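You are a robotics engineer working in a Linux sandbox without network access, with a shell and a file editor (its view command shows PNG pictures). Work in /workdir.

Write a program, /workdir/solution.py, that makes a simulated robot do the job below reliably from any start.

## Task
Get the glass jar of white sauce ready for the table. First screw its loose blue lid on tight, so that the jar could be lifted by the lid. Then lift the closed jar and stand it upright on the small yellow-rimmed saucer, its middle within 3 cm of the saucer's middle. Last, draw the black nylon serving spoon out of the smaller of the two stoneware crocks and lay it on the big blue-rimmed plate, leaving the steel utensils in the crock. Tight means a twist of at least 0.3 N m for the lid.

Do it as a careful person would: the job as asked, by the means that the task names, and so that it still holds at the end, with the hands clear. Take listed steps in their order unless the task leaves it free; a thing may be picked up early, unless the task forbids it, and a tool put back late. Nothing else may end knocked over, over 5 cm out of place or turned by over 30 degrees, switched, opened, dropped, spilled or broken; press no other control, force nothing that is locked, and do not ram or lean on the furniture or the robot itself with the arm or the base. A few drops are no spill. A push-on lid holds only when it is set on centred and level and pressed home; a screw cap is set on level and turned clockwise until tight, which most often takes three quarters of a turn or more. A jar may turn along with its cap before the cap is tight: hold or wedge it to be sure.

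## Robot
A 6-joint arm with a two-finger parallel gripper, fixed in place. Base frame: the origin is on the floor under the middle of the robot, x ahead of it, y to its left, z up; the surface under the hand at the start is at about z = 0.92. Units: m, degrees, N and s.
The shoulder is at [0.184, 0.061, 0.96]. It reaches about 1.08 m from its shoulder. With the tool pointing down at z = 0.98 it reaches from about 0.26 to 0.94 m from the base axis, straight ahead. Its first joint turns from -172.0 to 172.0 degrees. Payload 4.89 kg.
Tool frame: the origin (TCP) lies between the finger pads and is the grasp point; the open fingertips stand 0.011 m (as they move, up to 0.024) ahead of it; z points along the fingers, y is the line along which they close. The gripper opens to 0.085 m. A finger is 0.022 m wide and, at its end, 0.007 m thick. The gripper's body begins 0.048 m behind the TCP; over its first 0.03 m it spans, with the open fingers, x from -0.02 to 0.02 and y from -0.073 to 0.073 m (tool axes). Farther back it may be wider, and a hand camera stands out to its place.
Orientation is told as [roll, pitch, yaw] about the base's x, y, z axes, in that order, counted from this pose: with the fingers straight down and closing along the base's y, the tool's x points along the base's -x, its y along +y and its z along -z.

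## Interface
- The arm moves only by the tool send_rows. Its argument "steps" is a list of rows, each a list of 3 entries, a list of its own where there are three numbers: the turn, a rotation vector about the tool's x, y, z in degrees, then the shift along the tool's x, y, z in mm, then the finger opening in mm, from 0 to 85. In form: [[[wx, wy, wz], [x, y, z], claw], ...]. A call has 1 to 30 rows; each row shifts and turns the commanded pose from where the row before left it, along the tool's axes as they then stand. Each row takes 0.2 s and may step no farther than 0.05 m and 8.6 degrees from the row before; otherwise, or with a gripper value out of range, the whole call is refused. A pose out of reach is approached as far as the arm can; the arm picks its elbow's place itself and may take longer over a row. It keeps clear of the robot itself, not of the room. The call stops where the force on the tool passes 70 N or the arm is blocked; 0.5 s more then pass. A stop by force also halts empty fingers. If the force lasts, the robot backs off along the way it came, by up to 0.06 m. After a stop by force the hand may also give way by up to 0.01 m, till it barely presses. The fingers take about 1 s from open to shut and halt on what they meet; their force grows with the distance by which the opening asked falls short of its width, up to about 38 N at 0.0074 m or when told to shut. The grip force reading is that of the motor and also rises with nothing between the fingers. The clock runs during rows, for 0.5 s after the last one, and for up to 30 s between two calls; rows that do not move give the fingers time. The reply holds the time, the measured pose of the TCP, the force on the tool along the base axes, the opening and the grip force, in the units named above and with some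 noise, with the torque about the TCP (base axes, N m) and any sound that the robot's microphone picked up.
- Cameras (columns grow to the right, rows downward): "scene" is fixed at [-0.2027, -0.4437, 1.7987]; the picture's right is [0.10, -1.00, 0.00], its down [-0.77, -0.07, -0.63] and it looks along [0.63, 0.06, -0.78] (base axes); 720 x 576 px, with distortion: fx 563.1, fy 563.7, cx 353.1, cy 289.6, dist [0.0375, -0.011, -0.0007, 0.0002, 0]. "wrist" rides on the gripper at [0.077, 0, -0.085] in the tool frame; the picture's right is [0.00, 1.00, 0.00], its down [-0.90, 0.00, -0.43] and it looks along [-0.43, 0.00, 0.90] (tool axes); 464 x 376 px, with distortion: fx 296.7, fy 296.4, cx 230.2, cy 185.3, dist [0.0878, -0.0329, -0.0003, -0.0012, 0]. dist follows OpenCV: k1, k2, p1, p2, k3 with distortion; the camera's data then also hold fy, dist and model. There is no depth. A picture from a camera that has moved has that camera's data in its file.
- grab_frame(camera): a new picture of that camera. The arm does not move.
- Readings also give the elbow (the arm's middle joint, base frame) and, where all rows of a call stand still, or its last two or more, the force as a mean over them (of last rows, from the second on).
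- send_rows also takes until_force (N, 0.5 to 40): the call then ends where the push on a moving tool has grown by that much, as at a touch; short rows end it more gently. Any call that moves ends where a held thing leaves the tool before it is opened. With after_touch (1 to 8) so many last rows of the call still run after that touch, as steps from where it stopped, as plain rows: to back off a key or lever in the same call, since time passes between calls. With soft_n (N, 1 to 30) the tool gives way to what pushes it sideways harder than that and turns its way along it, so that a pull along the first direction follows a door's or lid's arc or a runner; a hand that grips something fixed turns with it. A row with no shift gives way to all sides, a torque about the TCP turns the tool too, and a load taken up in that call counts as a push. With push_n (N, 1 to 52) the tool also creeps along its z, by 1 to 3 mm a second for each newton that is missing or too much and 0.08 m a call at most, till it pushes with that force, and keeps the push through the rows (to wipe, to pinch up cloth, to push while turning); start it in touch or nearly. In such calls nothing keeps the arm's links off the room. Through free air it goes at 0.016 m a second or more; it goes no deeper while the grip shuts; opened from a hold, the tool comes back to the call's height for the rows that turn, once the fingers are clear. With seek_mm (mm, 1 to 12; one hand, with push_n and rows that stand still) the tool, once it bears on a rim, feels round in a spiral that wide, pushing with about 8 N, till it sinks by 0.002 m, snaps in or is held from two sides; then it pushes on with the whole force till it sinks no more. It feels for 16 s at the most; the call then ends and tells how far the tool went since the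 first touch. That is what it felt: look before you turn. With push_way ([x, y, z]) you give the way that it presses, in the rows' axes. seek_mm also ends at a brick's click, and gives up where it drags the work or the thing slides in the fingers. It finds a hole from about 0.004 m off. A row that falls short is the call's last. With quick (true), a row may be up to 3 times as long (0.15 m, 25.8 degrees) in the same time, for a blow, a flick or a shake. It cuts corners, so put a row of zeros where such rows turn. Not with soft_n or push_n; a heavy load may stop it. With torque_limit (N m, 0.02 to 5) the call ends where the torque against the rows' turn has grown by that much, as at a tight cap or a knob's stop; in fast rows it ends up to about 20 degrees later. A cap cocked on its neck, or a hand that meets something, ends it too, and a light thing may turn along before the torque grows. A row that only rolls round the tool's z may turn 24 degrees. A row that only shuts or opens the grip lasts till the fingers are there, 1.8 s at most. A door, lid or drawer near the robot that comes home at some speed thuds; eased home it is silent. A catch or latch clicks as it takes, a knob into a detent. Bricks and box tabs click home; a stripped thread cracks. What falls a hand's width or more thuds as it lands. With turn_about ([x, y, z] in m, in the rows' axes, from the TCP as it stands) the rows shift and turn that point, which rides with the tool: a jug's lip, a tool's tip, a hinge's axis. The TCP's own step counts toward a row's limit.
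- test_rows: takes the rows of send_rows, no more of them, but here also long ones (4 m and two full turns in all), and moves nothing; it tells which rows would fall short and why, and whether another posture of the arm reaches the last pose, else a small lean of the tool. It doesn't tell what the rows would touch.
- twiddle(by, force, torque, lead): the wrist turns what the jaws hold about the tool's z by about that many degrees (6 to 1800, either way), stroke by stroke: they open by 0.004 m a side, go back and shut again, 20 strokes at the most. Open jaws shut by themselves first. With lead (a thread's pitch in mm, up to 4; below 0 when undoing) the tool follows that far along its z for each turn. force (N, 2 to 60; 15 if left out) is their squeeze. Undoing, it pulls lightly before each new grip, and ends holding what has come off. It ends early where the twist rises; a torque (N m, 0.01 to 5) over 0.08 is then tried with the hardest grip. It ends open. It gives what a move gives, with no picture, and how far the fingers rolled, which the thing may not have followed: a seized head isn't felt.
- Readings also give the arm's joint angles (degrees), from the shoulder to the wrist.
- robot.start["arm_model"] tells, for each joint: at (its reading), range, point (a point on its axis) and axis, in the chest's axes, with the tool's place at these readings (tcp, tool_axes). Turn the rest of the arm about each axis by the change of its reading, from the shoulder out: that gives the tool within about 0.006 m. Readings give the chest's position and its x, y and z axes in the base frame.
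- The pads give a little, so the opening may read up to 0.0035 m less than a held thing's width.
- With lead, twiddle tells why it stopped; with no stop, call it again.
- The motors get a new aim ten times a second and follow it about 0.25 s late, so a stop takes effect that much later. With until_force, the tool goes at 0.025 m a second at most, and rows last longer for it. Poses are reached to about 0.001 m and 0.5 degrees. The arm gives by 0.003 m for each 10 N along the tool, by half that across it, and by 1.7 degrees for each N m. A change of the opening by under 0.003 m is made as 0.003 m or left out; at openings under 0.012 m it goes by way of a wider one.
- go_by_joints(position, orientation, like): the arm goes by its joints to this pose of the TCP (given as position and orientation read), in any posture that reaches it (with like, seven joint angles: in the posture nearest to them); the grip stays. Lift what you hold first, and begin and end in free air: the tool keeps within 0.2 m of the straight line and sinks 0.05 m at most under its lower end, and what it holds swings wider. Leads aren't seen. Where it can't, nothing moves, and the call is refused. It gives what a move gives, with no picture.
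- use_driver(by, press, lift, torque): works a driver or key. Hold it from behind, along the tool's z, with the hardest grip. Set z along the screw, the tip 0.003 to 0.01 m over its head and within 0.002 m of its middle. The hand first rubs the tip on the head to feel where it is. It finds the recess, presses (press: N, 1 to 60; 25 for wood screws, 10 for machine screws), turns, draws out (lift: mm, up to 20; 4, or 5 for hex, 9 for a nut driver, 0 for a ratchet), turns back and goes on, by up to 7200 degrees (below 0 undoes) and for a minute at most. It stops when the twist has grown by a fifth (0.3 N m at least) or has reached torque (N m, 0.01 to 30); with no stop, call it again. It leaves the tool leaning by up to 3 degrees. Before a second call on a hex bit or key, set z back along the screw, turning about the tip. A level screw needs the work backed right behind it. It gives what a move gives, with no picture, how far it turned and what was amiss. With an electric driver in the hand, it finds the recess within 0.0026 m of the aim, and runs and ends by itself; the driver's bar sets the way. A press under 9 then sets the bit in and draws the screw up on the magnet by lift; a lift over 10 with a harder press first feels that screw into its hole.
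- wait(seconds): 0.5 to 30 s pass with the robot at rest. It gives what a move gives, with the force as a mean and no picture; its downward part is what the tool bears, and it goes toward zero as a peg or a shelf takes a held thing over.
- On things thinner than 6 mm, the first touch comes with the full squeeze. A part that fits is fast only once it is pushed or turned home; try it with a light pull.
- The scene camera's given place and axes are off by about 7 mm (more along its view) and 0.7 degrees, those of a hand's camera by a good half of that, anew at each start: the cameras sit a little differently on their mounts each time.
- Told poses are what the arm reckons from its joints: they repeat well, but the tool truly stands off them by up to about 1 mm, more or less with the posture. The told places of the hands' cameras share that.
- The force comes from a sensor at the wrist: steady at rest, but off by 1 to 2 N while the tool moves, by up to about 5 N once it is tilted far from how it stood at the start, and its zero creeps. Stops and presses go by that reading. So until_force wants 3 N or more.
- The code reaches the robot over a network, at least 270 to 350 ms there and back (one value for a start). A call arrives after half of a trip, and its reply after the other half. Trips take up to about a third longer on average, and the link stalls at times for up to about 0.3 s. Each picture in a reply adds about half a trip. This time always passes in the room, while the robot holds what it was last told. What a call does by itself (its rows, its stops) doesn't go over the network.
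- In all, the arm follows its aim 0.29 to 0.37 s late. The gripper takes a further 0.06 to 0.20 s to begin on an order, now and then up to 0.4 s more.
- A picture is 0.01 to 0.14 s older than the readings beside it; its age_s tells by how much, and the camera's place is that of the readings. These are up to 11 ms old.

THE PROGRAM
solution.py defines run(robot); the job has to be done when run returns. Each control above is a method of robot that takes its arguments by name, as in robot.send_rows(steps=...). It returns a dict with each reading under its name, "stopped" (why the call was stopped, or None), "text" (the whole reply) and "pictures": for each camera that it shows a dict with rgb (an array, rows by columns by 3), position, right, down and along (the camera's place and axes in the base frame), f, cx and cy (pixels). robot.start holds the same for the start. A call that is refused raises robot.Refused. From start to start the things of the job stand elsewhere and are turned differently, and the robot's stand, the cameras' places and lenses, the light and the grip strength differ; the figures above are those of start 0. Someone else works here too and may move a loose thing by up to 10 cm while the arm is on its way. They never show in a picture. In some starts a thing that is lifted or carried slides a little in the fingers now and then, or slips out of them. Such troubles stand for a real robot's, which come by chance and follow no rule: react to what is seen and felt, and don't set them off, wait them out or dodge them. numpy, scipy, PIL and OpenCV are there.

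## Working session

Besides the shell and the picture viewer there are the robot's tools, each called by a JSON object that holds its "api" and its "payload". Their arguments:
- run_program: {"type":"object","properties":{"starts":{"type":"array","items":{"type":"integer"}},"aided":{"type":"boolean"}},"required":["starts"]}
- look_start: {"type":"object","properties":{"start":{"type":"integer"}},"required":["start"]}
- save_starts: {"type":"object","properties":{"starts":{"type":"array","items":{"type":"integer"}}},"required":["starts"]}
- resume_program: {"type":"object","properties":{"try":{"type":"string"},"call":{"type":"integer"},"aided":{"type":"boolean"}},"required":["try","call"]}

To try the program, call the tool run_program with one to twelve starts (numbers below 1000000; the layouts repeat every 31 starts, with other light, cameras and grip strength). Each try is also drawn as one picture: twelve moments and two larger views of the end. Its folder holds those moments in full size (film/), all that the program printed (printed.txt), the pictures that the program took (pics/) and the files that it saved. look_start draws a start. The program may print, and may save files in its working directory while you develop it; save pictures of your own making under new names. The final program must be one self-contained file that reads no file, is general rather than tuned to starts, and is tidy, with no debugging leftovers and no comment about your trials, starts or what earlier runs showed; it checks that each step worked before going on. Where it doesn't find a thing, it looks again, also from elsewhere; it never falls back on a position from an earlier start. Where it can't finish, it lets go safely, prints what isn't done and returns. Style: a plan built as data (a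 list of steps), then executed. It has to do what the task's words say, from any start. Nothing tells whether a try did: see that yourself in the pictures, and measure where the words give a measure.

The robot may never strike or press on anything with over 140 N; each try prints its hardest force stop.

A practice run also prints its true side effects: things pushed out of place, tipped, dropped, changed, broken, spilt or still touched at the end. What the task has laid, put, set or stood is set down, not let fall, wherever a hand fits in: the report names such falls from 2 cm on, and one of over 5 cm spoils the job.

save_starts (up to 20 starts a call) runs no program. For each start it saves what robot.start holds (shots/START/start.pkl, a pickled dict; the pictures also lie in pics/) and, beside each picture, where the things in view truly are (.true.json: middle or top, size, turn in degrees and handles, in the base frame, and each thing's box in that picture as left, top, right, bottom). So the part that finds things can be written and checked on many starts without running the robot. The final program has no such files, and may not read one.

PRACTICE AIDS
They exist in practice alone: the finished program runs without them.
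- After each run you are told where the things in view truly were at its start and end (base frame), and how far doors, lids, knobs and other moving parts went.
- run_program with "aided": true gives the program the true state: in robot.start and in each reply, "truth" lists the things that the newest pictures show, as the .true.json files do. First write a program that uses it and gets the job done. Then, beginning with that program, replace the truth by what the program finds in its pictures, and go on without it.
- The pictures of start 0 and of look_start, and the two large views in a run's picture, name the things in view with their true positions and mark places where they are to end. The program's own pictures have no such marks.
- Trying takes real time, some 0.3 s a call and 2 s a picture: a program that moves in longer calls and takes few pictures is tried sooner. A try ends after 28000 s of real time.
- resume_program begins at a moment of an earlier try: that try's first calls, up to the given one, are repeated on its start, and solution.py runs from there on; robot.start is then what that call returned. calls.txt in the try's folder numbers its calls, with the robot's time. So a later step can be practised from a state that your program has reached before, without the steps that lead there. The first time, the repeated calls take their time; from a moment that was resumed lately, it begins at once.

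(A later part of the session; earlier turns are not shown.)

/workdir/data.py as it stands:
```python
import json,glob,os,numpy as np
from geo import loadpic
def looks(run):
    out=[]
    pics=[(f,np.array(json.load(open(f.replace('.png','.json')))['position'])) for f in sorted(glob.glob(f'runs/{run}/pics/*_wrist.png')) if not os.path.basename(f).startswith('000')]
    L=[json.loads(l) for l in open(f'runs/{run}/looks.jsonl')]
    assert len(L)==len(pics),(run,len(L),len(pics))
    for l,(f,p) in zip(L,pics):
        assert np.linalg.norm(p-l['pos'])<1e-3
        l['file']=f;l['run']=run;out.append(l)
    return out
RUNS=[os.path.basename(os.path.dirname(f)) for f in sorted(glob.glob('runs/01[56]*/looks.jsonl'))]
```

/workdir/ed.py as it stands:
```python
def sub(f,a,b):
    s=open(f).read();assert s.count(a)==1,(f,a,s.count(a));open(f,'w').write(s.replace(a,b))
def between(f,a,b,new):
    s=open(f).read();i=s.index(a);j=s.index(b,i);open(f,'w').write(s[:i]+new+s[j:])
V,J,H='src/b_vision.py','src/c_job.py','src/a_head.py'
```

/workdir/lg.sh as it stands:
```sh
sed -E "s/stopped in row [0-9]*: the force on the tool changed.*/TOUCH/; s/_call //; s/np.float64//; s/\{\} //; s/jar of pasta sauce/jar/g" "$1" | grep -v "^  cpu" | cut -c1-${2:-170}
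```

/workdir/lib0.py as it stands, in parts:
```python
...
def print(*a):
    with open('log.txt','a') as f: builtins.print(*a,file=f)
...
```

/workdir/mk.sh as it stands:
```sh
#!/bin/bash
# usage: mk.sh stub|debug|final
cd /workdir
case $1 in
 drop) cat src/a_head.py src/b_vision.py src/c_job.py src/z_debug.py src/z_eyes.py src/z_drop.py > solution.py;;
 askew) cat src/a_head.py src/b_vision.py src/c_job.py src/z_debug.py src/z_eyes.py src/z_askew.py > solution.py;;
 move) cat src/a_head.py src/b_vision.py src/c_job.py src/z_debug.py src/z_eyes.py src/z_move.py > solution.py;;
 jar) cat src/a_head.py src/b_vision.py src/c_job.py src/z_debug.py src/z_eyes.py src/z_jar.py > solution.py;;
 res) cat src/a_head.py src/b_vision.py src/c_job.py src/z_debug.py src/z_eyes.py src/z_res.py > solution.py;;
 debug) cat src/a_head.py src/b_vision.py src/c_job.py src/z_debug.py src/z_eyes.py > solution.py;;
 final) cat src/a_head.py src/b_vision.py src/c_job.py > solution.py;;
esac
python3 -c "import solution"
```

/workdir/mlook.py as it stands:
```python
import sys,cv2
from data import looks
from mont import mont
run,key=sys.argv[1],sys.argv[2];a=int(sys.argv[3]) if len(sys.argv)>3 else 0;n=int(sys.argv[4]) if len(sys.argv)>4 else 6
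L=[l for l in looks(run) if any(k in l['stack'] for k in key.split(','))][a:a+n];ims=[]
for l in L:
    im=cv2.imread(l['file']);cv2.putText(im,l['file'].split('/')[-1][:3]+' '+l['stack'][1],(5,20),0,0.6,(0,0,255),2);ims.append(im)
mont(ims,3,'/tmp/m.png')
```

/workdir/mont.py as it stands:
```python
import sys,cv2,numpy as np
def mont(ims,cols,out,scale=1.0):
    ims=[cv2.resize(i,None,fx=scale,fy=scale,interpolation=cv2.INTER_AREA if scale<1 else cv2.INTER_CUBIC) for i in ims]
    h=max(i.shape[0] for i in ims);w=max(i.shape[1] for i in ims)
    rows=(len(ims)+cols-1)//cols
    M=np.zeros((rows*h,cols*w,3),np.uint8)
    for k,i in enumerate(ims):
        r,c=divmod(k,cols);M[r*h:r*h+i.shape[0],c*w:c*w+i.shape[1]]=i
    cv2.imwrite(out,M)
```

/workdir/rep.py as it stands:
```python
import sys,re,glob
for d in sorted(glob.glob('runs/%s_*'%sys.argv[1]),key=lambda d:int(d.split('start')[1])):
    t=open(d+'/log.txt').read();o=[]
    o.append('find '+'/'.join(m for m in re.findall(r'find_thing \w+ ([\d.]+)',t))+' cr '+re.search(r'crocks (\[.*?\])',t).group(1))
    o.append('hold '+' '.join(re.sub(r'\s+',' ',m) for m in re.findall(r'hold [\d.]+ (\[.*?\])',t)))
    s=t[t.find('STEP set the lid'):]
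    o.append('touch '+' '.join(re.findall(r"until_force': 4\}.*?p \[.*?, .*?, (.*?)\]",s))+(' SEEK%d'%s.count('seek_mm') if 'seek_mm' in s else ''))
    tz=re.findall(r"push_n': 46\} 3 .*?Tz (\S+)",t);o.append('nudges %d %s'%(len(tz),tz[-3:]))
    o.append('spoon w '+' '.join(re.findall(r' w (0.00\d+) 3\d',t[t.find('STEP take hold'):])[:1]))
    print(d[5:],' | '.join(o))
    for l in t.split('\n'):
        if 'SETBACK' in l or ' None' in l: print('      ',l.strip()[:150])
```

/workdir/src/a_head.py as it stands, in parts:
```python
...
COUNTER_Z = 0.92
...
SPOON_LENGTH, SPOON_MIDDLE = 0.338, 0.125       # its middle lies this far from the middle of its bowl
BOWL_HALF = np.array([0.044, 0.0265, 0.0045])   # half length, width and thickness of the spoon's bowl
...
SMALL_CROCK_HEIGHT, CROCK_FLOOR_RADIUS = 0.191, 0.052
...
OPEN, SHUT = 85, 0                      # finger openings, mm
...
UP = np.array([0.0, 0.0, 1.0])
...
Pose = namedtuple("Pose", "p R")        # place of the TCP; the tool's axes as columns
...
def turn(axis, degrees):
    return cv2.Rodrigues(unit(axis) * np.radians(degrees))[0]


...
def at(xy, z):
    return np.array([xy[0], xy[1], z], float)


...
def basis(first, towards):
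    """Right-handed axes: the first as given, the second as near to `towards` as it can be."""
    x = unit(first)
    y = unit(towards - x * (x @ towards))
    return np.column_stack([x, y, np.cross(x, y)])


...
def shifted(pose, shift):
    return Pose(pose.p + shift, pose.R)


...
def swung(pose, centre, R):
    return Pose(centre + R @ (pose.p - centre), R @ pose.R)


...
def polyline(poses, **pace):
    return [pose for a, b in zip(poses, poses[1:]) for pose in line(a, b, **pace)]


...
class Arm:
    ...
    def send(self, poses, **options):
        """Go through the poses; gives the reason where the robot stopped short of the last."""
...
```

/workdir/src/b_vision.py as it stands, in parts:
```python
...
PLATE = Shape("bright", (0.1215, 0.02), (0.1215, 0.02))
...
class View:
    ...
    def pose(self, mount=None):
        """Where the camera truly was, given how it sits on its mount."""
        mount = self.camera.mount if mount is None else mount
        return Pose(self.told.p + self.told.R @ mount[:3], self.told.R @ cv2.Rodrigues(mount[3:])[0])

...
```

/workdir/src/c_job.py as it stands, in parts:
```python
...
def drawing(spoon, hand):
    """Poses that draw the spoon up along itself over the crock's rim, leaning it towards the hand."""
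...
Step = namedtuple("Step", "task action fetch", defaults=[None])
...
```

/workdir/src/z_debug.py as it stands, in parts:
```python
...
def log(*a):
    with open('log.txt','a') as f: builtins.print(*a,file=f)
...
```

```bash
cd /workdir && ./lg.sh runs/060_start2006/log.txt 190 | sed -n '/STEP take hold/,/STEP check the spoon/p'; grep -c "moved small stoneware" runs/0[2-6]*/log.txt | grep -v ":0"; for d in runs/060*; do awk -v d=$d '/test_rows/{n++;next}{if(n>30)print d, n" tests before",$0;n=0}' $d/calls.txt; done; python3 rep.py 060 | cut -c1-250
```

```text
STEP take hold of the black spoon
    17 t 275.7 p [0.4466, -0.4802, 1.2674] F [1.3, 0.9, -0.8] Tz -0.13 w 0.085 0.0 j7 -15.7
    approach option 0 of 2 cpu 0.0
  look ['look_into_crock', 'grip_spoon', 'g']
    8 t 279.4 p [0.396, -0.5534, 1.2675] F [0.6, 0.5, -1.1] Tz -0.08 w 0.085 0.1 j7 -53.2
    approach option 0 of 2 cpu 0.0
  look ['look_into_crock', 'grip_spoon', 'g']
    7 t 282.9 p [0.3814, -0.6413, 1.267] F [0.1, 0.4, -1.3] Tz -0.09 w 0.085 0.0 j7 -95.1
    approach option 0 of 2 cpu 0.0
  look ['look_into_crock', 'grip_spoon', 'g']
      spoon 0.87 [ 0.542 -0.705  1.187] [-0.28 -0.35  0.89] [-0.76  0.65  0.01]
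      spoon 0.44 [ 0.527 -0.68   1.193] [-0.27 -0.39  0.88] [-0.25  0.91  0.33]
      spoon 0.43 [ 0.645 -0.73   1.167] [ 0.52 -0.52  0.68] [-0.6   0.35  0.72]
    1 t 286.2 p [0.3819, -0.642, 1.2668] F [-0.2, 0.1, -1.6] Tz -0.04 w 0.0406 0.1 j7 -95.0
    10 t 289.8 p [0.4162, -0.6265, 1.2316] F [0.4, 0.5, -1.5] Tz -0.09 w 0.0406 0.1 j7 -14.7
    approach option 0 of 2 cpu 0.2
    {'until_force': 5} 17 t 294.2 p [0.4797, -0.6534, 1.1898] F [0.8, 0.7, -1.0] Tz -0.14 w 0.0406 0.1 j7 -7.8
  look ['grip_spoon', 'g', 'run']
      spoon 0.82 [ 0.541 -0.705  1.187] [-0.28 -0.36  0.89] [-0.76  0.64  0.02]
    {'until_force': 5} 18 t 299.5 p [0.5497, -0.6822, 1.1428] F [0.1, 0.6, -1.0] Tz -0.07 w 0.0406 0.0 j7 -1.9
    1 t 301.5 p [0.5502, -0.6827, 1.1435] F [1.1, 1.9, -0.3] Tz -0.06 w 0.0043 39.9 j7 -2.1
STEP draw the spoon out of the crock
    24 t 307.4 p [0.4091, -0.6936, 1.3412] F [2.2, 0.3, -1.8] Tz -0.25 w 0.0066 43.3 j7 11.2
    8 t 310.1 p [0.3163, -0.5756, 1.3412] F [2.4, 0.0, -1.0] Tz -0.21 w 0.0066 42.8 j7 2.5
STEP have the spoon in the hand
STEP lay the spoon on the plate
    30 t 317.5 p [0.4873, -0.2471, 1.1135] F [-1.3, -1.4, 2.1] Tz -0.27 w 0.0066 42.2 j7 -31.5
    2 t 319.0 p [0.4876, -0.247, 1.0784] F [-1.0, -1.4, 2.4] Tz -0.27 w 0.0066 42.4 j7 -31.5
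    approach option 0 of 36 cpu 0.0
     moved serving spoon [0.579, -0.661, 1.077] [0.407, -0.201, 1.064] -28.0 65
     moved slotted turner [0.564, -0.611, 1.073] [0.569, -0.612, 1.073] 112.0 62
     moved small stoneware crock [0.588, -0.631, 1.016] [0.591, -0.634, 1.016] 131.0 0
  look ['sight', 'lay_spoon_on_plate', 'g']
      locate PLATE 0.68 [ 0.4466 -0.2195] err [-2.4  0.5]
    5 t 321.8 p [0.486, -0.2461, 1.0389] F [-1.3, -0.9, 1.9] Tz -0.26 w 0.0066 42.7 j7 -31.5
    {'until_force': 3} 30 t 327.6 p [0.4851, -0.2465, 0.9719] F [-1.3, -1.4, 1.9] Tz -0.3 w 0.0066 42.7 j7 -31.4 TOUCH
    1 t 329.0 p [0.485, -0.2465, 0.9719] F [-1.2, -1.2, 2.0] Tz -0.26 w 0.014 0.5 j7 -31.4
    1 t 330.5 p [0.485, -0.2465, 0.9718] F [-1.2, -1.3, 2.0] Tz -0.27 w 0.0218 0.1 j7 -31.4
    1 t 331.9 p [0.485, -0.2465, 0.9719] F [-1.8, -1.2, 2.2] Tz -0.29 w 0.032 0.1 j7 -31.4
    11 t 335.1 p [0.5033, -0.281, 1.0183] F [-0.8, -0.8, 2.0] Tz -0.24 w 0.032 0.1 j7 -32.0
    8 t 337.8 p [0.5034, -0.2812, 1.1303] F [-1.3, -0.5, 2.1] Tz -0.26 w 0.032 0.1 j7 -32.0
    1 t 339.8 p [0.5034, -0.2812, 1.1303] F [-1.5, -1.0, 1.9] Tz -0.3 w 0.085 0.0 j7 -32.0
STEP check the spoon on the plate
runs/060_start2006/log.txt:1
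runs/060_start2006 36 tests before 55 31.9 s send_rows
runs/060_start2006 44 tests before 137 85.2 s send_rows
runs/060_start2035 31 tests before 106 69.8 s send_rows
runs/060_start2099 42 tests before 44 20.5 s send_rows
runs/060_start2099 36 tests before 100 49.6 s send_rows
runs/060_start2099 44 tests before 182 99.2 s send_rows
060_start429 find 0.84/0.39/0.83/0.71/0.60 cr [0.67 0.56] | hold [-0.7 -0.7 -1.1] [ 0.2 -0.8 -1.4] [ 0.5 -0.3 -1.4] | touch 1.097 1.0831 | nudges 19 ['0.31', '0.5', '0.52'] | spoon w 
       find_thing SAUCER 0.39 None
060_start1080 find 0.82/0.56/0.79/0.70/0.65 cr [0.69 0.6 ] | hold [-0.4 0.2 -1.9] [-0.2 -0.1 -7. ] [-0.3 -0.4 -7. ] | touch 1.0972 1.0779 | nudges 19 ['0.27', '0.44', '0.57'] | spoon w 0.0048
       find_thing SAUCER 0.56 None
       SETBACK Setback('the held thing slipped out of the fingers')
060_start2006 find 0.75/0.90/0.91/0.87 cr [0.72 0.58] | hold [1.1 0.8 6.3] [1. 0.5 7. ] [1.2 1.1 7. ] | touch 1.099 1.0914 | nudges 19 ['0.34', '0.49', '0.63'] | spoon w 0.0043
060_start2012 find 0.78/0.74/0.87/0.84 cr [0.66 0.43] | hold [1.5 0.8 0.5] [1. 1.2 0.4] [1.6 0.5 0.4] | touch 1.0975 1.093 1.0931 1.0929 1.0855 | nudges 19 ['0.24', '0.46', '0.62'] | spoon w 0.0043
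060_start2018 find 0.87/0.79/0.90/0.69 cr [0.69 0.63] | hold [ 0.3 -1.6 7.1] [ 0.4 -1.4 7.2] [ 0.3 -1.1 7.2] | touch 1.0992 1.0916 | nudges 20 ['0.34', '0.57', '0.56'] | spoon w 0.0028
060_start2021 find 0.89/0.62/0.88/0.72 cr [0.65 0.66] | hold [-0.8 -1.4 6.5] [-0.3 -1.3 6.4] [-0.5 -1.3 6.4] | touch 1.0984 1.0909 | nudges 20 ['0.33', '0.45', '0.63'] | spoon w 
060_start2035 find 0.84/0.58/0.86/0.49/0.54/0.56/0.63 cr [0.58 0.52] | hold [-0.3 1.1 7.2] [-0.6 1.2 7.7] [-0. 0.9 7.7] | touch 1.0997 1.0922 | nudges 19 ['0.32', '0.38', '0.48'] | spoon w 0.0041
       find_thing SAUCER 0.58 None
       find_thing LID 0.49 None
       find_thing SAUCER 0.54 None
060_start2072 find 0.84/0.73/0.88/0.82 cr [0.72 0.62] | hold [-1.2 -1.3 2.4] [-0.6 -1.5 1.9] [ 0. -1.2 1.9] | touch 1.0969 1.0868 | nudges 19 ['0.33', '0.46', '0.54'] | spoon w 
060_start2097 find 0.88/0.64/0.90/0.70 cr [0.73 0.64] | hold [1.3 0.2 6.4] [ 1.2 -0.5 7.4] [ 0.8 -0.4 7.4] | touch 1.0994 1.0917 | nudges 19 ['0.36', '0.56', '0.53'] | spoon w 
060_start2099 find 0.64/0.90/0.87/0.90 cr [0.68 0.52] | hold [ 0.1 -0. 6.5] [ 0.3 -0.3 7.2] [-0.4 -0.5 7.2] | touch 1.0992 1.0988 1.0916 | nudges 19 ['0.35', '0.6', '0.47'] | spoon w 
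060_start2103 find 0.82/0.35/0.76/0.55/0.54/0.83/0.73 cr [0.52 0.62] | hold [ 0.5 -0.6 7.2] [ 1.3 -0.2 7.2] [0.9 0.1 7.2] | touch 1.0992 1.0918 | nudges 19 ['0.3', '0.49', '0.57'] | spoon w 0.0027
       find_thing SAUCER 0.35 None
       find_thing LID 0.55 None
       find_thing SAUCER 0.54 None
060_start2106 find 0.87/0.72/0.74/0.71 cr [0.65 0.7 ] | hold [-0.5 0.3 8. ] [0.1 0.1 7.5] [0. 0.4 7.5] | touch 1.0995 1.0918 | nudges 19 ['0.29', '0.58', '0.65'] | spoon w 0.0043
```

```bash
cd /workdir && cat > t50.py <<'EOF'
import glob,re,sys,numpy as np
R=[]
for d in sorted(glob.glob('runs/0[3-9]*_start*')):
    if len(sys.argv)>1 and d.split('/')[1][:3] not in sys.argv[1:]: continue
    try: t=open(d+'/log.txt').read()
    except: continue
    i=t.find('STEP draw the spoon')
    if i<0: continue
    w0=re.findall(r' w ([\d.]+) ([\d.]+)',t[:i])[-1]
    j=t.find('STEP',i+5);w=re.findall(r' w ([\d.]+) ',t[i:j])
    k=t.find('STEP lay',i);m=re.findall(r'moved (serving spoon|slotted turner|small stoneware crock) \[(.*?)\] \[(.*?)\] (\S+) (\S+)',t[i:t.find('locate PLATE',i)])
    sp=re.findall(r'spoon [\d.]+ \[.*?\] (\[.*?\]) (\[.*?\])',t[:i])[-1]
    R.append((d[5:],float(w0[0])*1000,w0[1],[float(x)*1000 for x in w],[(a[:7],round(1000*np.linalg.norm(np.subtract(eval(b),eval(c)))),e) for a,b,c,_,e in m],'SETBACK' in t[i:]))
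print(len(R))
ch=[r for r in R if not r[3] or abs(r[3][0]-r[1])>0.5 or any(x[0]!='serving' for x in r[4]) or r[5]]
print(len(ch))
for r in ch: print(*r)
print(np.percentile([r[1] for r in R],[0,10,50,90,100]))
EOF
python3 t50.py | cut -c1-170
```

```text
69
44
032_start68 4.0 31.9 [2.9, 2.9] [('serving', 523, '64'), ('slotted', 158, '59')] False
032_start94 4.5 20.6 [4.5, 4.5] [('serving', 491, '113'), ('slotted', 158, '59')] False
032_start96 3.2 19.2 [2.7, 2.7] [('serving', 457, '115'), ('slotted', 158, '59')] False
032_start98 4.3 31.0 [4.3, 4.3] [('serving', 455, '115'), ('slotted', 158, '59')] False
032_start99 4.8 41.3 [4.4, 4.4] [('serving', 529, '65'), ('slotted', 157, '58')] False
033_start100 4.8 24.2 [4.3, 4.3] [('serving', 509, '115'), ('slotted', 159, '59')] False
033_start101 4.3 34.4 [4.3, 4.3] [('serving', 477, '114'), ('slotted', 158, '59')] False
033_start102 3.2 28.1 [3.2, 3.2] [('serving', 484, '116'), ('slotted', 158, '59')] False
033_start104 4.5 18.1 [4.5, 4.5] [('serving', 468, '113'), ('slotted', 158, '59')] False
033_start106 4.4 30.8 [6.0, 4.7] [('serving', 385, '115'), ('slotted', 158, '59')] False
033_start108 3.0 23.4 [3.0, 3.0] [('serving', 477, '114'), ('slotted', 159, '59')] False
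033_start109 4.0 20.8 [4.0, 4.0] [('serving', 464, '112'), ('slotted', 158, '59')] False
033_start110 4.0 18.3 [5.6, 5.6] [('serving', 487, '115')] False
033_start80 4.5 26.5 [5.6, 5.6] [('serving', 504, '66')] False
034_start125 2.9 35.0 [2.9, 2.9] [('serving', 496, '115'), ('slotted', 158, '59')] False
034_start127 4.0 22.7 [2.7, 2.7] [('serving', 454, '115'), ('slotted', 159, '59')] False
037_start140 4.0 24.0 [4.0, 4.0] [('serving', 467, '111'), ('slotted', 158, '59')] False
037_start141 3.2 33.0 [2.7, 2.7] [('serving', 486, '115'), ('slotted', 158, '59')] False
040_start27 4.1000000000000005 39.1 [4.1000000000000005, 4.4] [('serving', 483, '114'), ('slotted', 158, '59')] False
043_start175 4.4 41.1 [0.0, 40.099999999999994, 40.099999999999994, 40.099999999999994] [('serving', 20, '63'), ('serving', 10, '65')] True
043_start176 4.5 22.0 [0.0, 40.0, 40.0, 40.0] [('serving', 97, '35'), ('slotted', 158, '59')] True
043_start177 4.4 25.8 [1.1, 40.0, 40.0, 40.0] [('serving', 482, '65'), ('slotted', 158, '58')] True
043_start178 3.5 18.1 [4.8999999999999995, 4.8999999999999995] [('serving', 308, '9'), ('slotted', 159, '58')] True
043_start179 4.4 37.1 [0.0, 40.0, 40.0, 40.0] [('serving', 32, '63'), ('slotted', 4, '62'), ('slotted', 5, '62')] True
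043_start180 4.3 20.3 [4.3, 0.0, 39.9, 39.9, 39.9] [('serving', 434, '0')] True
043_start181 2.8 23.7 [2.8, 2.8] [('serving', 275, '0'), ('slotted', 9, '65')] True
043_start182 4.3 28.6 [0.0, 40.0, 40.0, 40.0] [('serving', 37, '64'), ('serving', 3, '64'), ('slotted', 3, '62'), ('serving', 13, '61'), ('slotted', 457, '156')] True
043_start183 4.4 23.5 [4.4, 4.4] [('serving', 310, '173')] True
043_start184 4.5 25.1 [4.5, 4.5] [('serving', 258, '0')] True
044_start186 4.8 27.9 [0.0, 39.9, 39.9, 39.9] [('serving', 3, '63'), ('serving', 520, '7'), ('slotted', 156, '57')] True
044_start190 4.8 34.8 [0.0, 40.0, 40.0, 40.0] [('serving', 20, '63'), ('serving', 363, '65'), ('slotted', 7, '79')] True
044_start194 3.9 35.3 [0.0, 40.0, 40.0, 40.0] [('serving', 6, '62'), ('serving', 479, '115'), ('slotted', 157, '57')] True
044_start199 4.5 21.5 [4.5, 4.5] [('serving', 253, '0'), ('slotted', 158, '58')] True
044_start206 4.4 23.6 [4.4, 4.4] [('serving', 227, '180')] True
044_start210 3.6 22.3 [0.0, 40.0, 40.0, 40.0] [('serving', 12, '61'), ('serving', 379, '1'), ('slotted', 158, '59')] True
044_start213 4.8 38.3 [0.0, 40.0, 40.0, 40.0] [('serving', 95, '35'), ('slotted', 156, '57')] True
044_start215 4.3 40.6 [4.3, 4.3] [('serving', 303, '180')] True
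048_start28 4.0 32.8 [2.9, 2.9] [('serving', 475, '66')] False
060_start1080 4.8 31.5 [6.0, 6.0] [('serving', 528, '66')] False
060_start2006 4.3 39.9 [6.6, 6.6] [('serving', 491, '65'), ('slotted', 5, '62'), ('small s', 4, '0')] False
060_start2018 2.8 33.2 [3.2, 3.2] [('serving', 458, '116'), ('slotted', 158, '60')] False
060_start2021 3.2 26.3 [2.7, 2.7] [('serving', 523, '66'), ('slotted', 158, '59')] False
060_start2106 4.3 36.9 [5.5, 4.8999999999999995] [('serving', 380, '116')] False
060_start429 4.4 20.8 [5.6, 5.6] [('serving', 526, '65')] False
[2.7  2.88 4.3  4.6  4.8 ]
```

```bash
cd /workdir && cat src/z_res.py; tail -25 runs/060_start2006/calls.txt | head -14; python3 mlook.py 060_start2006 look_into_crock,grip_spoon,lay_spoon_on_plate 0 6; grep -E "mount|crocks" runs/060_start2006/log.txt
```

```text
# ---- development only: take up the job after the spoon has fallen
def _state(job):
    job.places={'crock':at((0.694,-0.592),0),'big crock':at((0.839,-0.477),0),'plate':at((0.6471,-0.1575),0),'saucer':at((0.197,-0.588),0),'jar':at((0.196,-0.589),0),'lid':at((0.5,-0.42),0)}
    job.camera.mount=np.r_[np.array([1.7,5.1,-4.8])/1000,np.radians([0.5,0.24,0.1])]
    job.spoon=Pose(np.zeros(3),np.eye(3))
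    raise Setback('resumed',resume=pick_up_fallen_spoon)
PLAN=[Step('state',_state)]+PLAN[-5:]
TRIES=2
245 283.3 s grab_frame
246 286.2 s send_rows
247 286.6 s test_rows
248 289.8 s send_rows
249 294.2 s send_rows
250 294.6 s grab_frame
251 299.5 s send_rows
252 301.5 s send_rows
253 307.4 s send_rows
254 310.1 s send_rows
255 310.5 s test_rows
256 317.5 s send_rows
257 319.0 s send_rows
258 319.4 s grab_frame
      crocks [0.72 0.58] {'crock': [0.587, -0.629], 'big crock': [0.732, -0.513]}
      mount [ 1.2 -0.2 -6. ] [-0.03 -0.29  0.08] err [ 1.1 -0.3]
      crocks [0.74 0.59] {'crock': [0.586, -0.63], 'big crock': [0.732, -0.515]}
```

View /tmp/m.png

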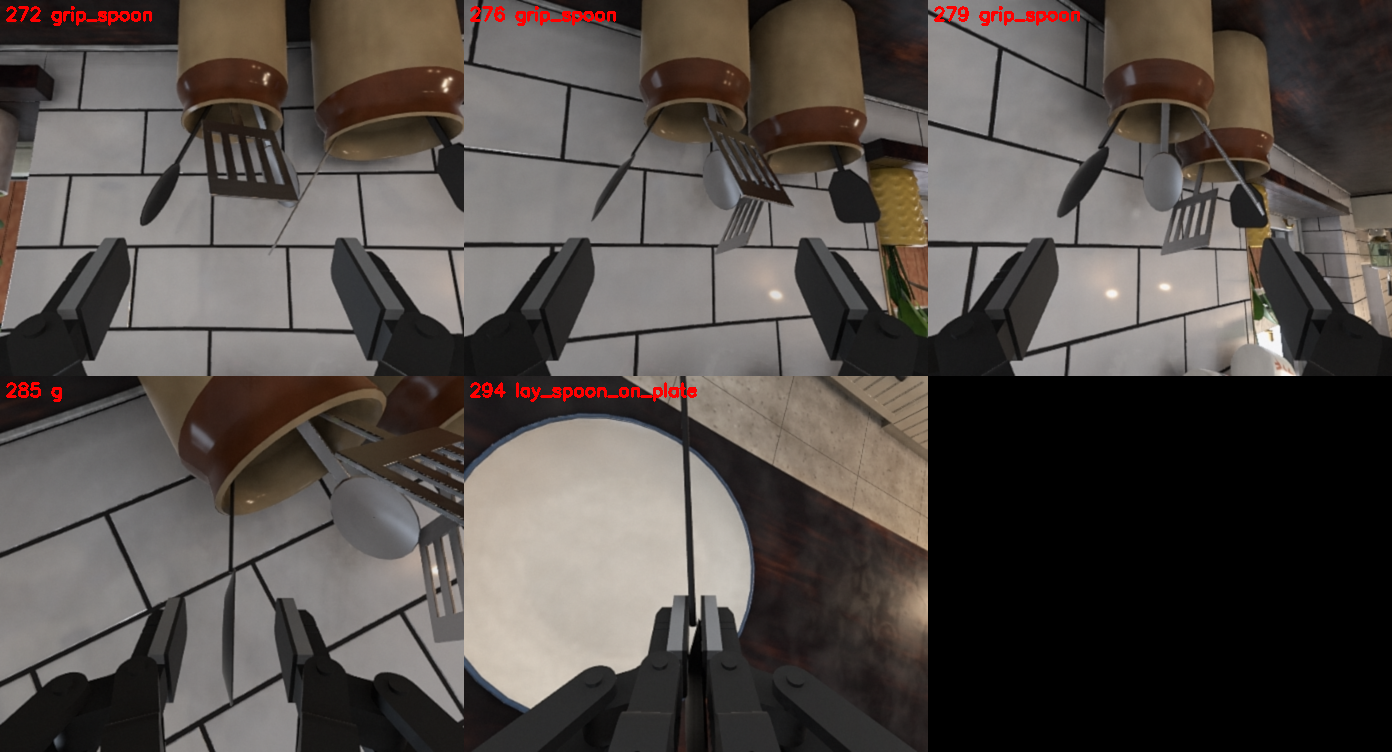

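```bash
cd /workdir && cat > src/z_draw.py <<'EOF'

# ---- development only: the draw in small steps
def _state(job):
    job.places={'crock':at((0.586,-0.63),0),'big crock':at((0.732,-0.515),0),'plate':at((0.449,-0.22),0),'saucer':at((0.206,-0.713),0),'jar':at((0.206,-0.713),0)}
    arm=job.arm;arm.opening=SHUT
    spoon=Pose(np.array([0.541,-0.705,1.187]),basis([-0.28,-0.36,0.89],np.array([-0.76,0.64,0.02])))
    hand=arm.pose
    poses=drawing(spoon,hand,job.places['crock']) if drawing.__code__.co_argcount>2 else drawing(spoon,hand)
    f0=np.array(arm.reading['force'])
    for p in polyline([arm.aim]+poses[1:],step=0.012):
        arm.send([p]);r=arm.reading
        print('%.0f'%(1000*(arm.pose.p-hand.p)@spoon.R[:,0]),(spoon.R.T@(r['force']-f0)).round(1),r['gripper_width'],end=' | ')
PLAN=[Step('state',_state)]
EOF
cat src/a_head.py src/b_vision.py src/c_job.py src/z_debug.py src/z_draw.py > solution.py
```

```text
(no output)
```

{"api": "resume_program", "payload": {"try": "060_start2006", "call": 252, "aided": true}}

```text
start 2006: the program ran to its end; ended at 334 s after 26 calls; force stops 0; side effects: nylon spoon is still touched; picture: runs/061_start2006/film.png
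truly, at the start (base frame, m): jar of pasta sauce middle [0.362, -0.458, 0.999], turned -21.0 degrees; saucer middle [0.206, -0.713, 0.929], turned 38.0 degrees; serving spoon middle [0.579, -0.661, 1.077], turned -130.0 degrees; dinner plate middle [0.449, -0.22, 0.932], turned 62.0 degrees
truly, at the end (base frame, m): jar of pasta sauce middle [0.205, -0.713, 1.006], turned -57.0 degrees; saucer middle [0.206, -0.713, 0.929], turned 38.0 degrees; serving spoon middle [0.463, -0.694, 1.269], turned -173.0 degrees; dinner plate middle [0.449, -0.22, 0.932], turned 62.0 degrees; blind cord pull middle [0.438, -0.884, 1.462], turned to 0.0 degrees (shut -1.0, open 40.0); poppy mug middle [0.613, -0.662, 1.473], turned -135.0 degrees; copper hook middle [0.565, -0.707, 1.567], turned 135.0 degrees; slotted turner middle [0.571, -0.614, 1.074], turned 106.0 degrees; lid middle [0.205, -0.713, 1.082], turned -171.0 degrees; serving spoon middle [0.617, -0.632, 1.063], turned -10.0 degrees; poppy mug middle [0.718, -0.556, 1.473], turned -133.0 degrees; small stoneware crock middle [0.593, -0.638, 1.016], turned 127.0 degrees; slotted turner middle [0.707, -0.546, 1.091], turned -150.0 degrees; geranium pot middle [0.361, -1.035, 1.183], turned 135.0 degrees
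truly, parts that move: hot tap turns from 0 (shut) to 80 (open) degrees: 0 at the start, 0 to 0 on the way, 0 at the end; tap spout turns from -45 (shut) to 45 (open) degrees: 0 at the start, 0 to 0 on the way, 0 at the end; blind cord pull turns from -1 (shut) to 40 (open) degrees: 0 at the start, 0 to 0 on the way, 0 at the end
10 [-0.7 -0.7  1.8] 0.0059 | 20 [-1.2 -0.2  0.6] 0.0059 | 29 [-3.1 -0.3 -1.6] 0.0059 | 40 [-2.8  0.1 -1.7] 0.0059 | 50 [-2.7  0.1 -1.3] 0.0059 | 60 [-2.9  0.6 -1.6] 0.0059 | 70 [-2.8 -0.4 -1.8] 0.0059 | 79 [-2.6  0.4 -1.7] 0.0059 | 90 [-2.5  0.5 -1.2] 0.0059 | 99 [-3.4 -0.  -0.4] 0.0059 | 109 [-2.3  0.  -0.8] 0.0059 | 119 [-2.9 -1.1 -0.9] 0.0059 | 128 [-2.2 -1.3 -1.1] 0.0059 | 138 [-2.4 -1.4 -0.3] 0.0059 | 147 [-1.9 -1.4 -0.6] 0.0055 | 156 [-1.9 -0.7 -0.5] 0.0055 | 164 [-1.7 -1.  -0.6] 0.0055 | 174 [-1.6 -1.   0.2] 0.0055 | 182 [-1.4 -1.5  0.3] 0.0055 | 190 [-1.4 -1.3  0.8] 0.0055 | 197 [-1.7 -1.5 -0.4] 0.0055 | 205 [-1.3 -1.3  0.1] 0.0055 | 212 [-0.8 -1.7  1.6] 0.0055 | 220 [-1.1 -1.6  1.6] 0.0055 | Done: the closed jar stands on the saucer and the black spoon lies on the plate.
```

```bash
cd /workdir && cat > /tmp/e5.py <<'EOF'
from ed import *
between(J,'def drawing(','def hold_spoon','''def drawing(spoon, hand):
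    """Poses that ease the spoon off the crock's rim and draw it up along itself, leaning it towards the hand."""
    axis, off_rim, _ = basis(spoon.R[:, 0], UP).T
    to_rim = (spoon.p[2] - COUNTER_Z - SMALL_CROCK_HEIGHT) / axis[2]
    rim, inside = spoon.p - to_rim * axis, SPOON_LENGTH - BOWL_HALF[0] - to_rim
    pivot = np.cross(hand.R[:, 2], axis)
    return [hand] + [swung(shifted(hand, share * (inside + 0.035) * axis + 0.007 * off_rim), rim, turn(pivot, lean))
                     for share, lean in ((0.08, 0), (0.25, 0), (0.5, 6), (0.75, 14), (1, 22))]


''')
EOF
PYTHONPATH=. python3 /tmp/e5.py; cat src/a_head.py src/b_vision.py src/c_job.py src/z_debug.py src/z_draw.py > solution.py
```

```text
(no output)
```

{"api": "resume_program", "payload": {"try": "060_start2006", "call": 252, "aided": true}}

```text
start 2006: the program ran to its end; ended at 334 s after 26 calls; force stops 0; side effects: nylon spoon is still touched; picture: runs/062_start2006/film.png
truly, at the start (base frame, m): jar of pasta sauce middle [0.362, -0.458, 0.999], turned -21.0 degrees; saucer middle [0.206, -0.713, 0.929], turned 38.0 degrees; serving spoon middle [0.579, -0.661, 1.077], turned -130.0 degrees; dinner plate middle [0.449, -0.22, 0.932], turned 62.0 degrees
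truly, at the end (base frame, m): jar of pasta sauce middle [0.205, -0.713, 1.006], turned -57.0 degrees; saucer middle [0.206, -0.713, 0.929], turned 38.0 degrees; serving spoon middle [0.459, -0.689, 1.286], turned -169.0 degrees; dinner plate middle [0.449, -0.22, 0.932], turned 62.0 degrees; blind cord pull middle [0.438, -0.884, 1.462], turned to 0.0 degrees (shut -1.0, open 40.0); poppy mug middle [0.613, -0.662, 1.473], turned -135.0 degrees; copper hook middle [0.565, -0.707, 1.567], turned 135.0 degrees; slotted turner middle [0.565, -0.611, 1.073], turned 116.0 degrees; lid middle [0.205, -0.713, 1.082], turned -171.0 degrees; serving spoon middle [0.611, -0.618, 1.064], turned 0.0 degrees; poppy mug middle [0.718, -0.556, 1.473], turned -133.0 degrees; small stoneware crock middle [0.588, -0.631, 1.016], turned 135.0 degrees; slotted turner middle [0.705, -0.541, 1.091], turned -153.0 degrees; geranium pot middle [0.361, -1.035, 1.183], turned 135.0 degrees
truly, parts that move: blind cord pull turns from -1 (shut) to 40 (open) degrees: 0 at the start, 0 to 0 on the way, 0 at the end
9 [-1.5 -1.2  3. ] 0.0043 | 19 [-1.7 -1.1  2.3] 0.0043 | 30 [-1.4 -0.3  2.4] 0.0043 | 40 [-1.5  0.2  2.3] 0.0043 | 50 [-1.7 -0.2  2.3] 0.0043 | 60 [-1.6 -0.2  2.1] 0.0043 | 71 [-1.5 -0.7  2. ] 0.0043 | 80 [-1.4 -1.   2.1] 0.0043 | 90 [-1.4 -0.5  2.3] 0.0043 | 100 [-1.1 -0.1  2.4] 0.0043 | 110 [-1.3 -1.1  2. ] 0.0043 | 120 [-1.8 -0.6  2.4] 0.0043 | 129 [-1.3 -0.6  2.2] 0.0043 | 138 [-1.2 -1.   1.9] 0.0043 | 147 [-1.2 -0.9  1.8] 0.0043 | 156 [-1.1 -1.   1.5] 0.0043 | 165 [-1.3 -1.2  1.6] 0.0043 | 174 [-0.8 -0.5  2.2] 0.0043 | 182 [-0.8 -1.5  1.7] 0.0043 | 190 [-0.7 -1.2  2.4] 0.0043 | 197 [-1.1 -1.3  1.3] 0.0043 | 205 [-0.9 -1.4  1.8] 0.0043 | 213 [-1.  -1.4  1.6] 0.0043 | 221 [-1.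  -1.4  1.5] 0.0043 | Done: the closed jar stands on the saucer and the black spoon lies on the plate.
```

```bash
cd /workdir && awk 'length>120' src/a_head.py src/b_vision.py src/c_job.py; ./mk.sh final; cp solution.py final_v4.py; ./mk.sh debug
```

```text
(no output)
```

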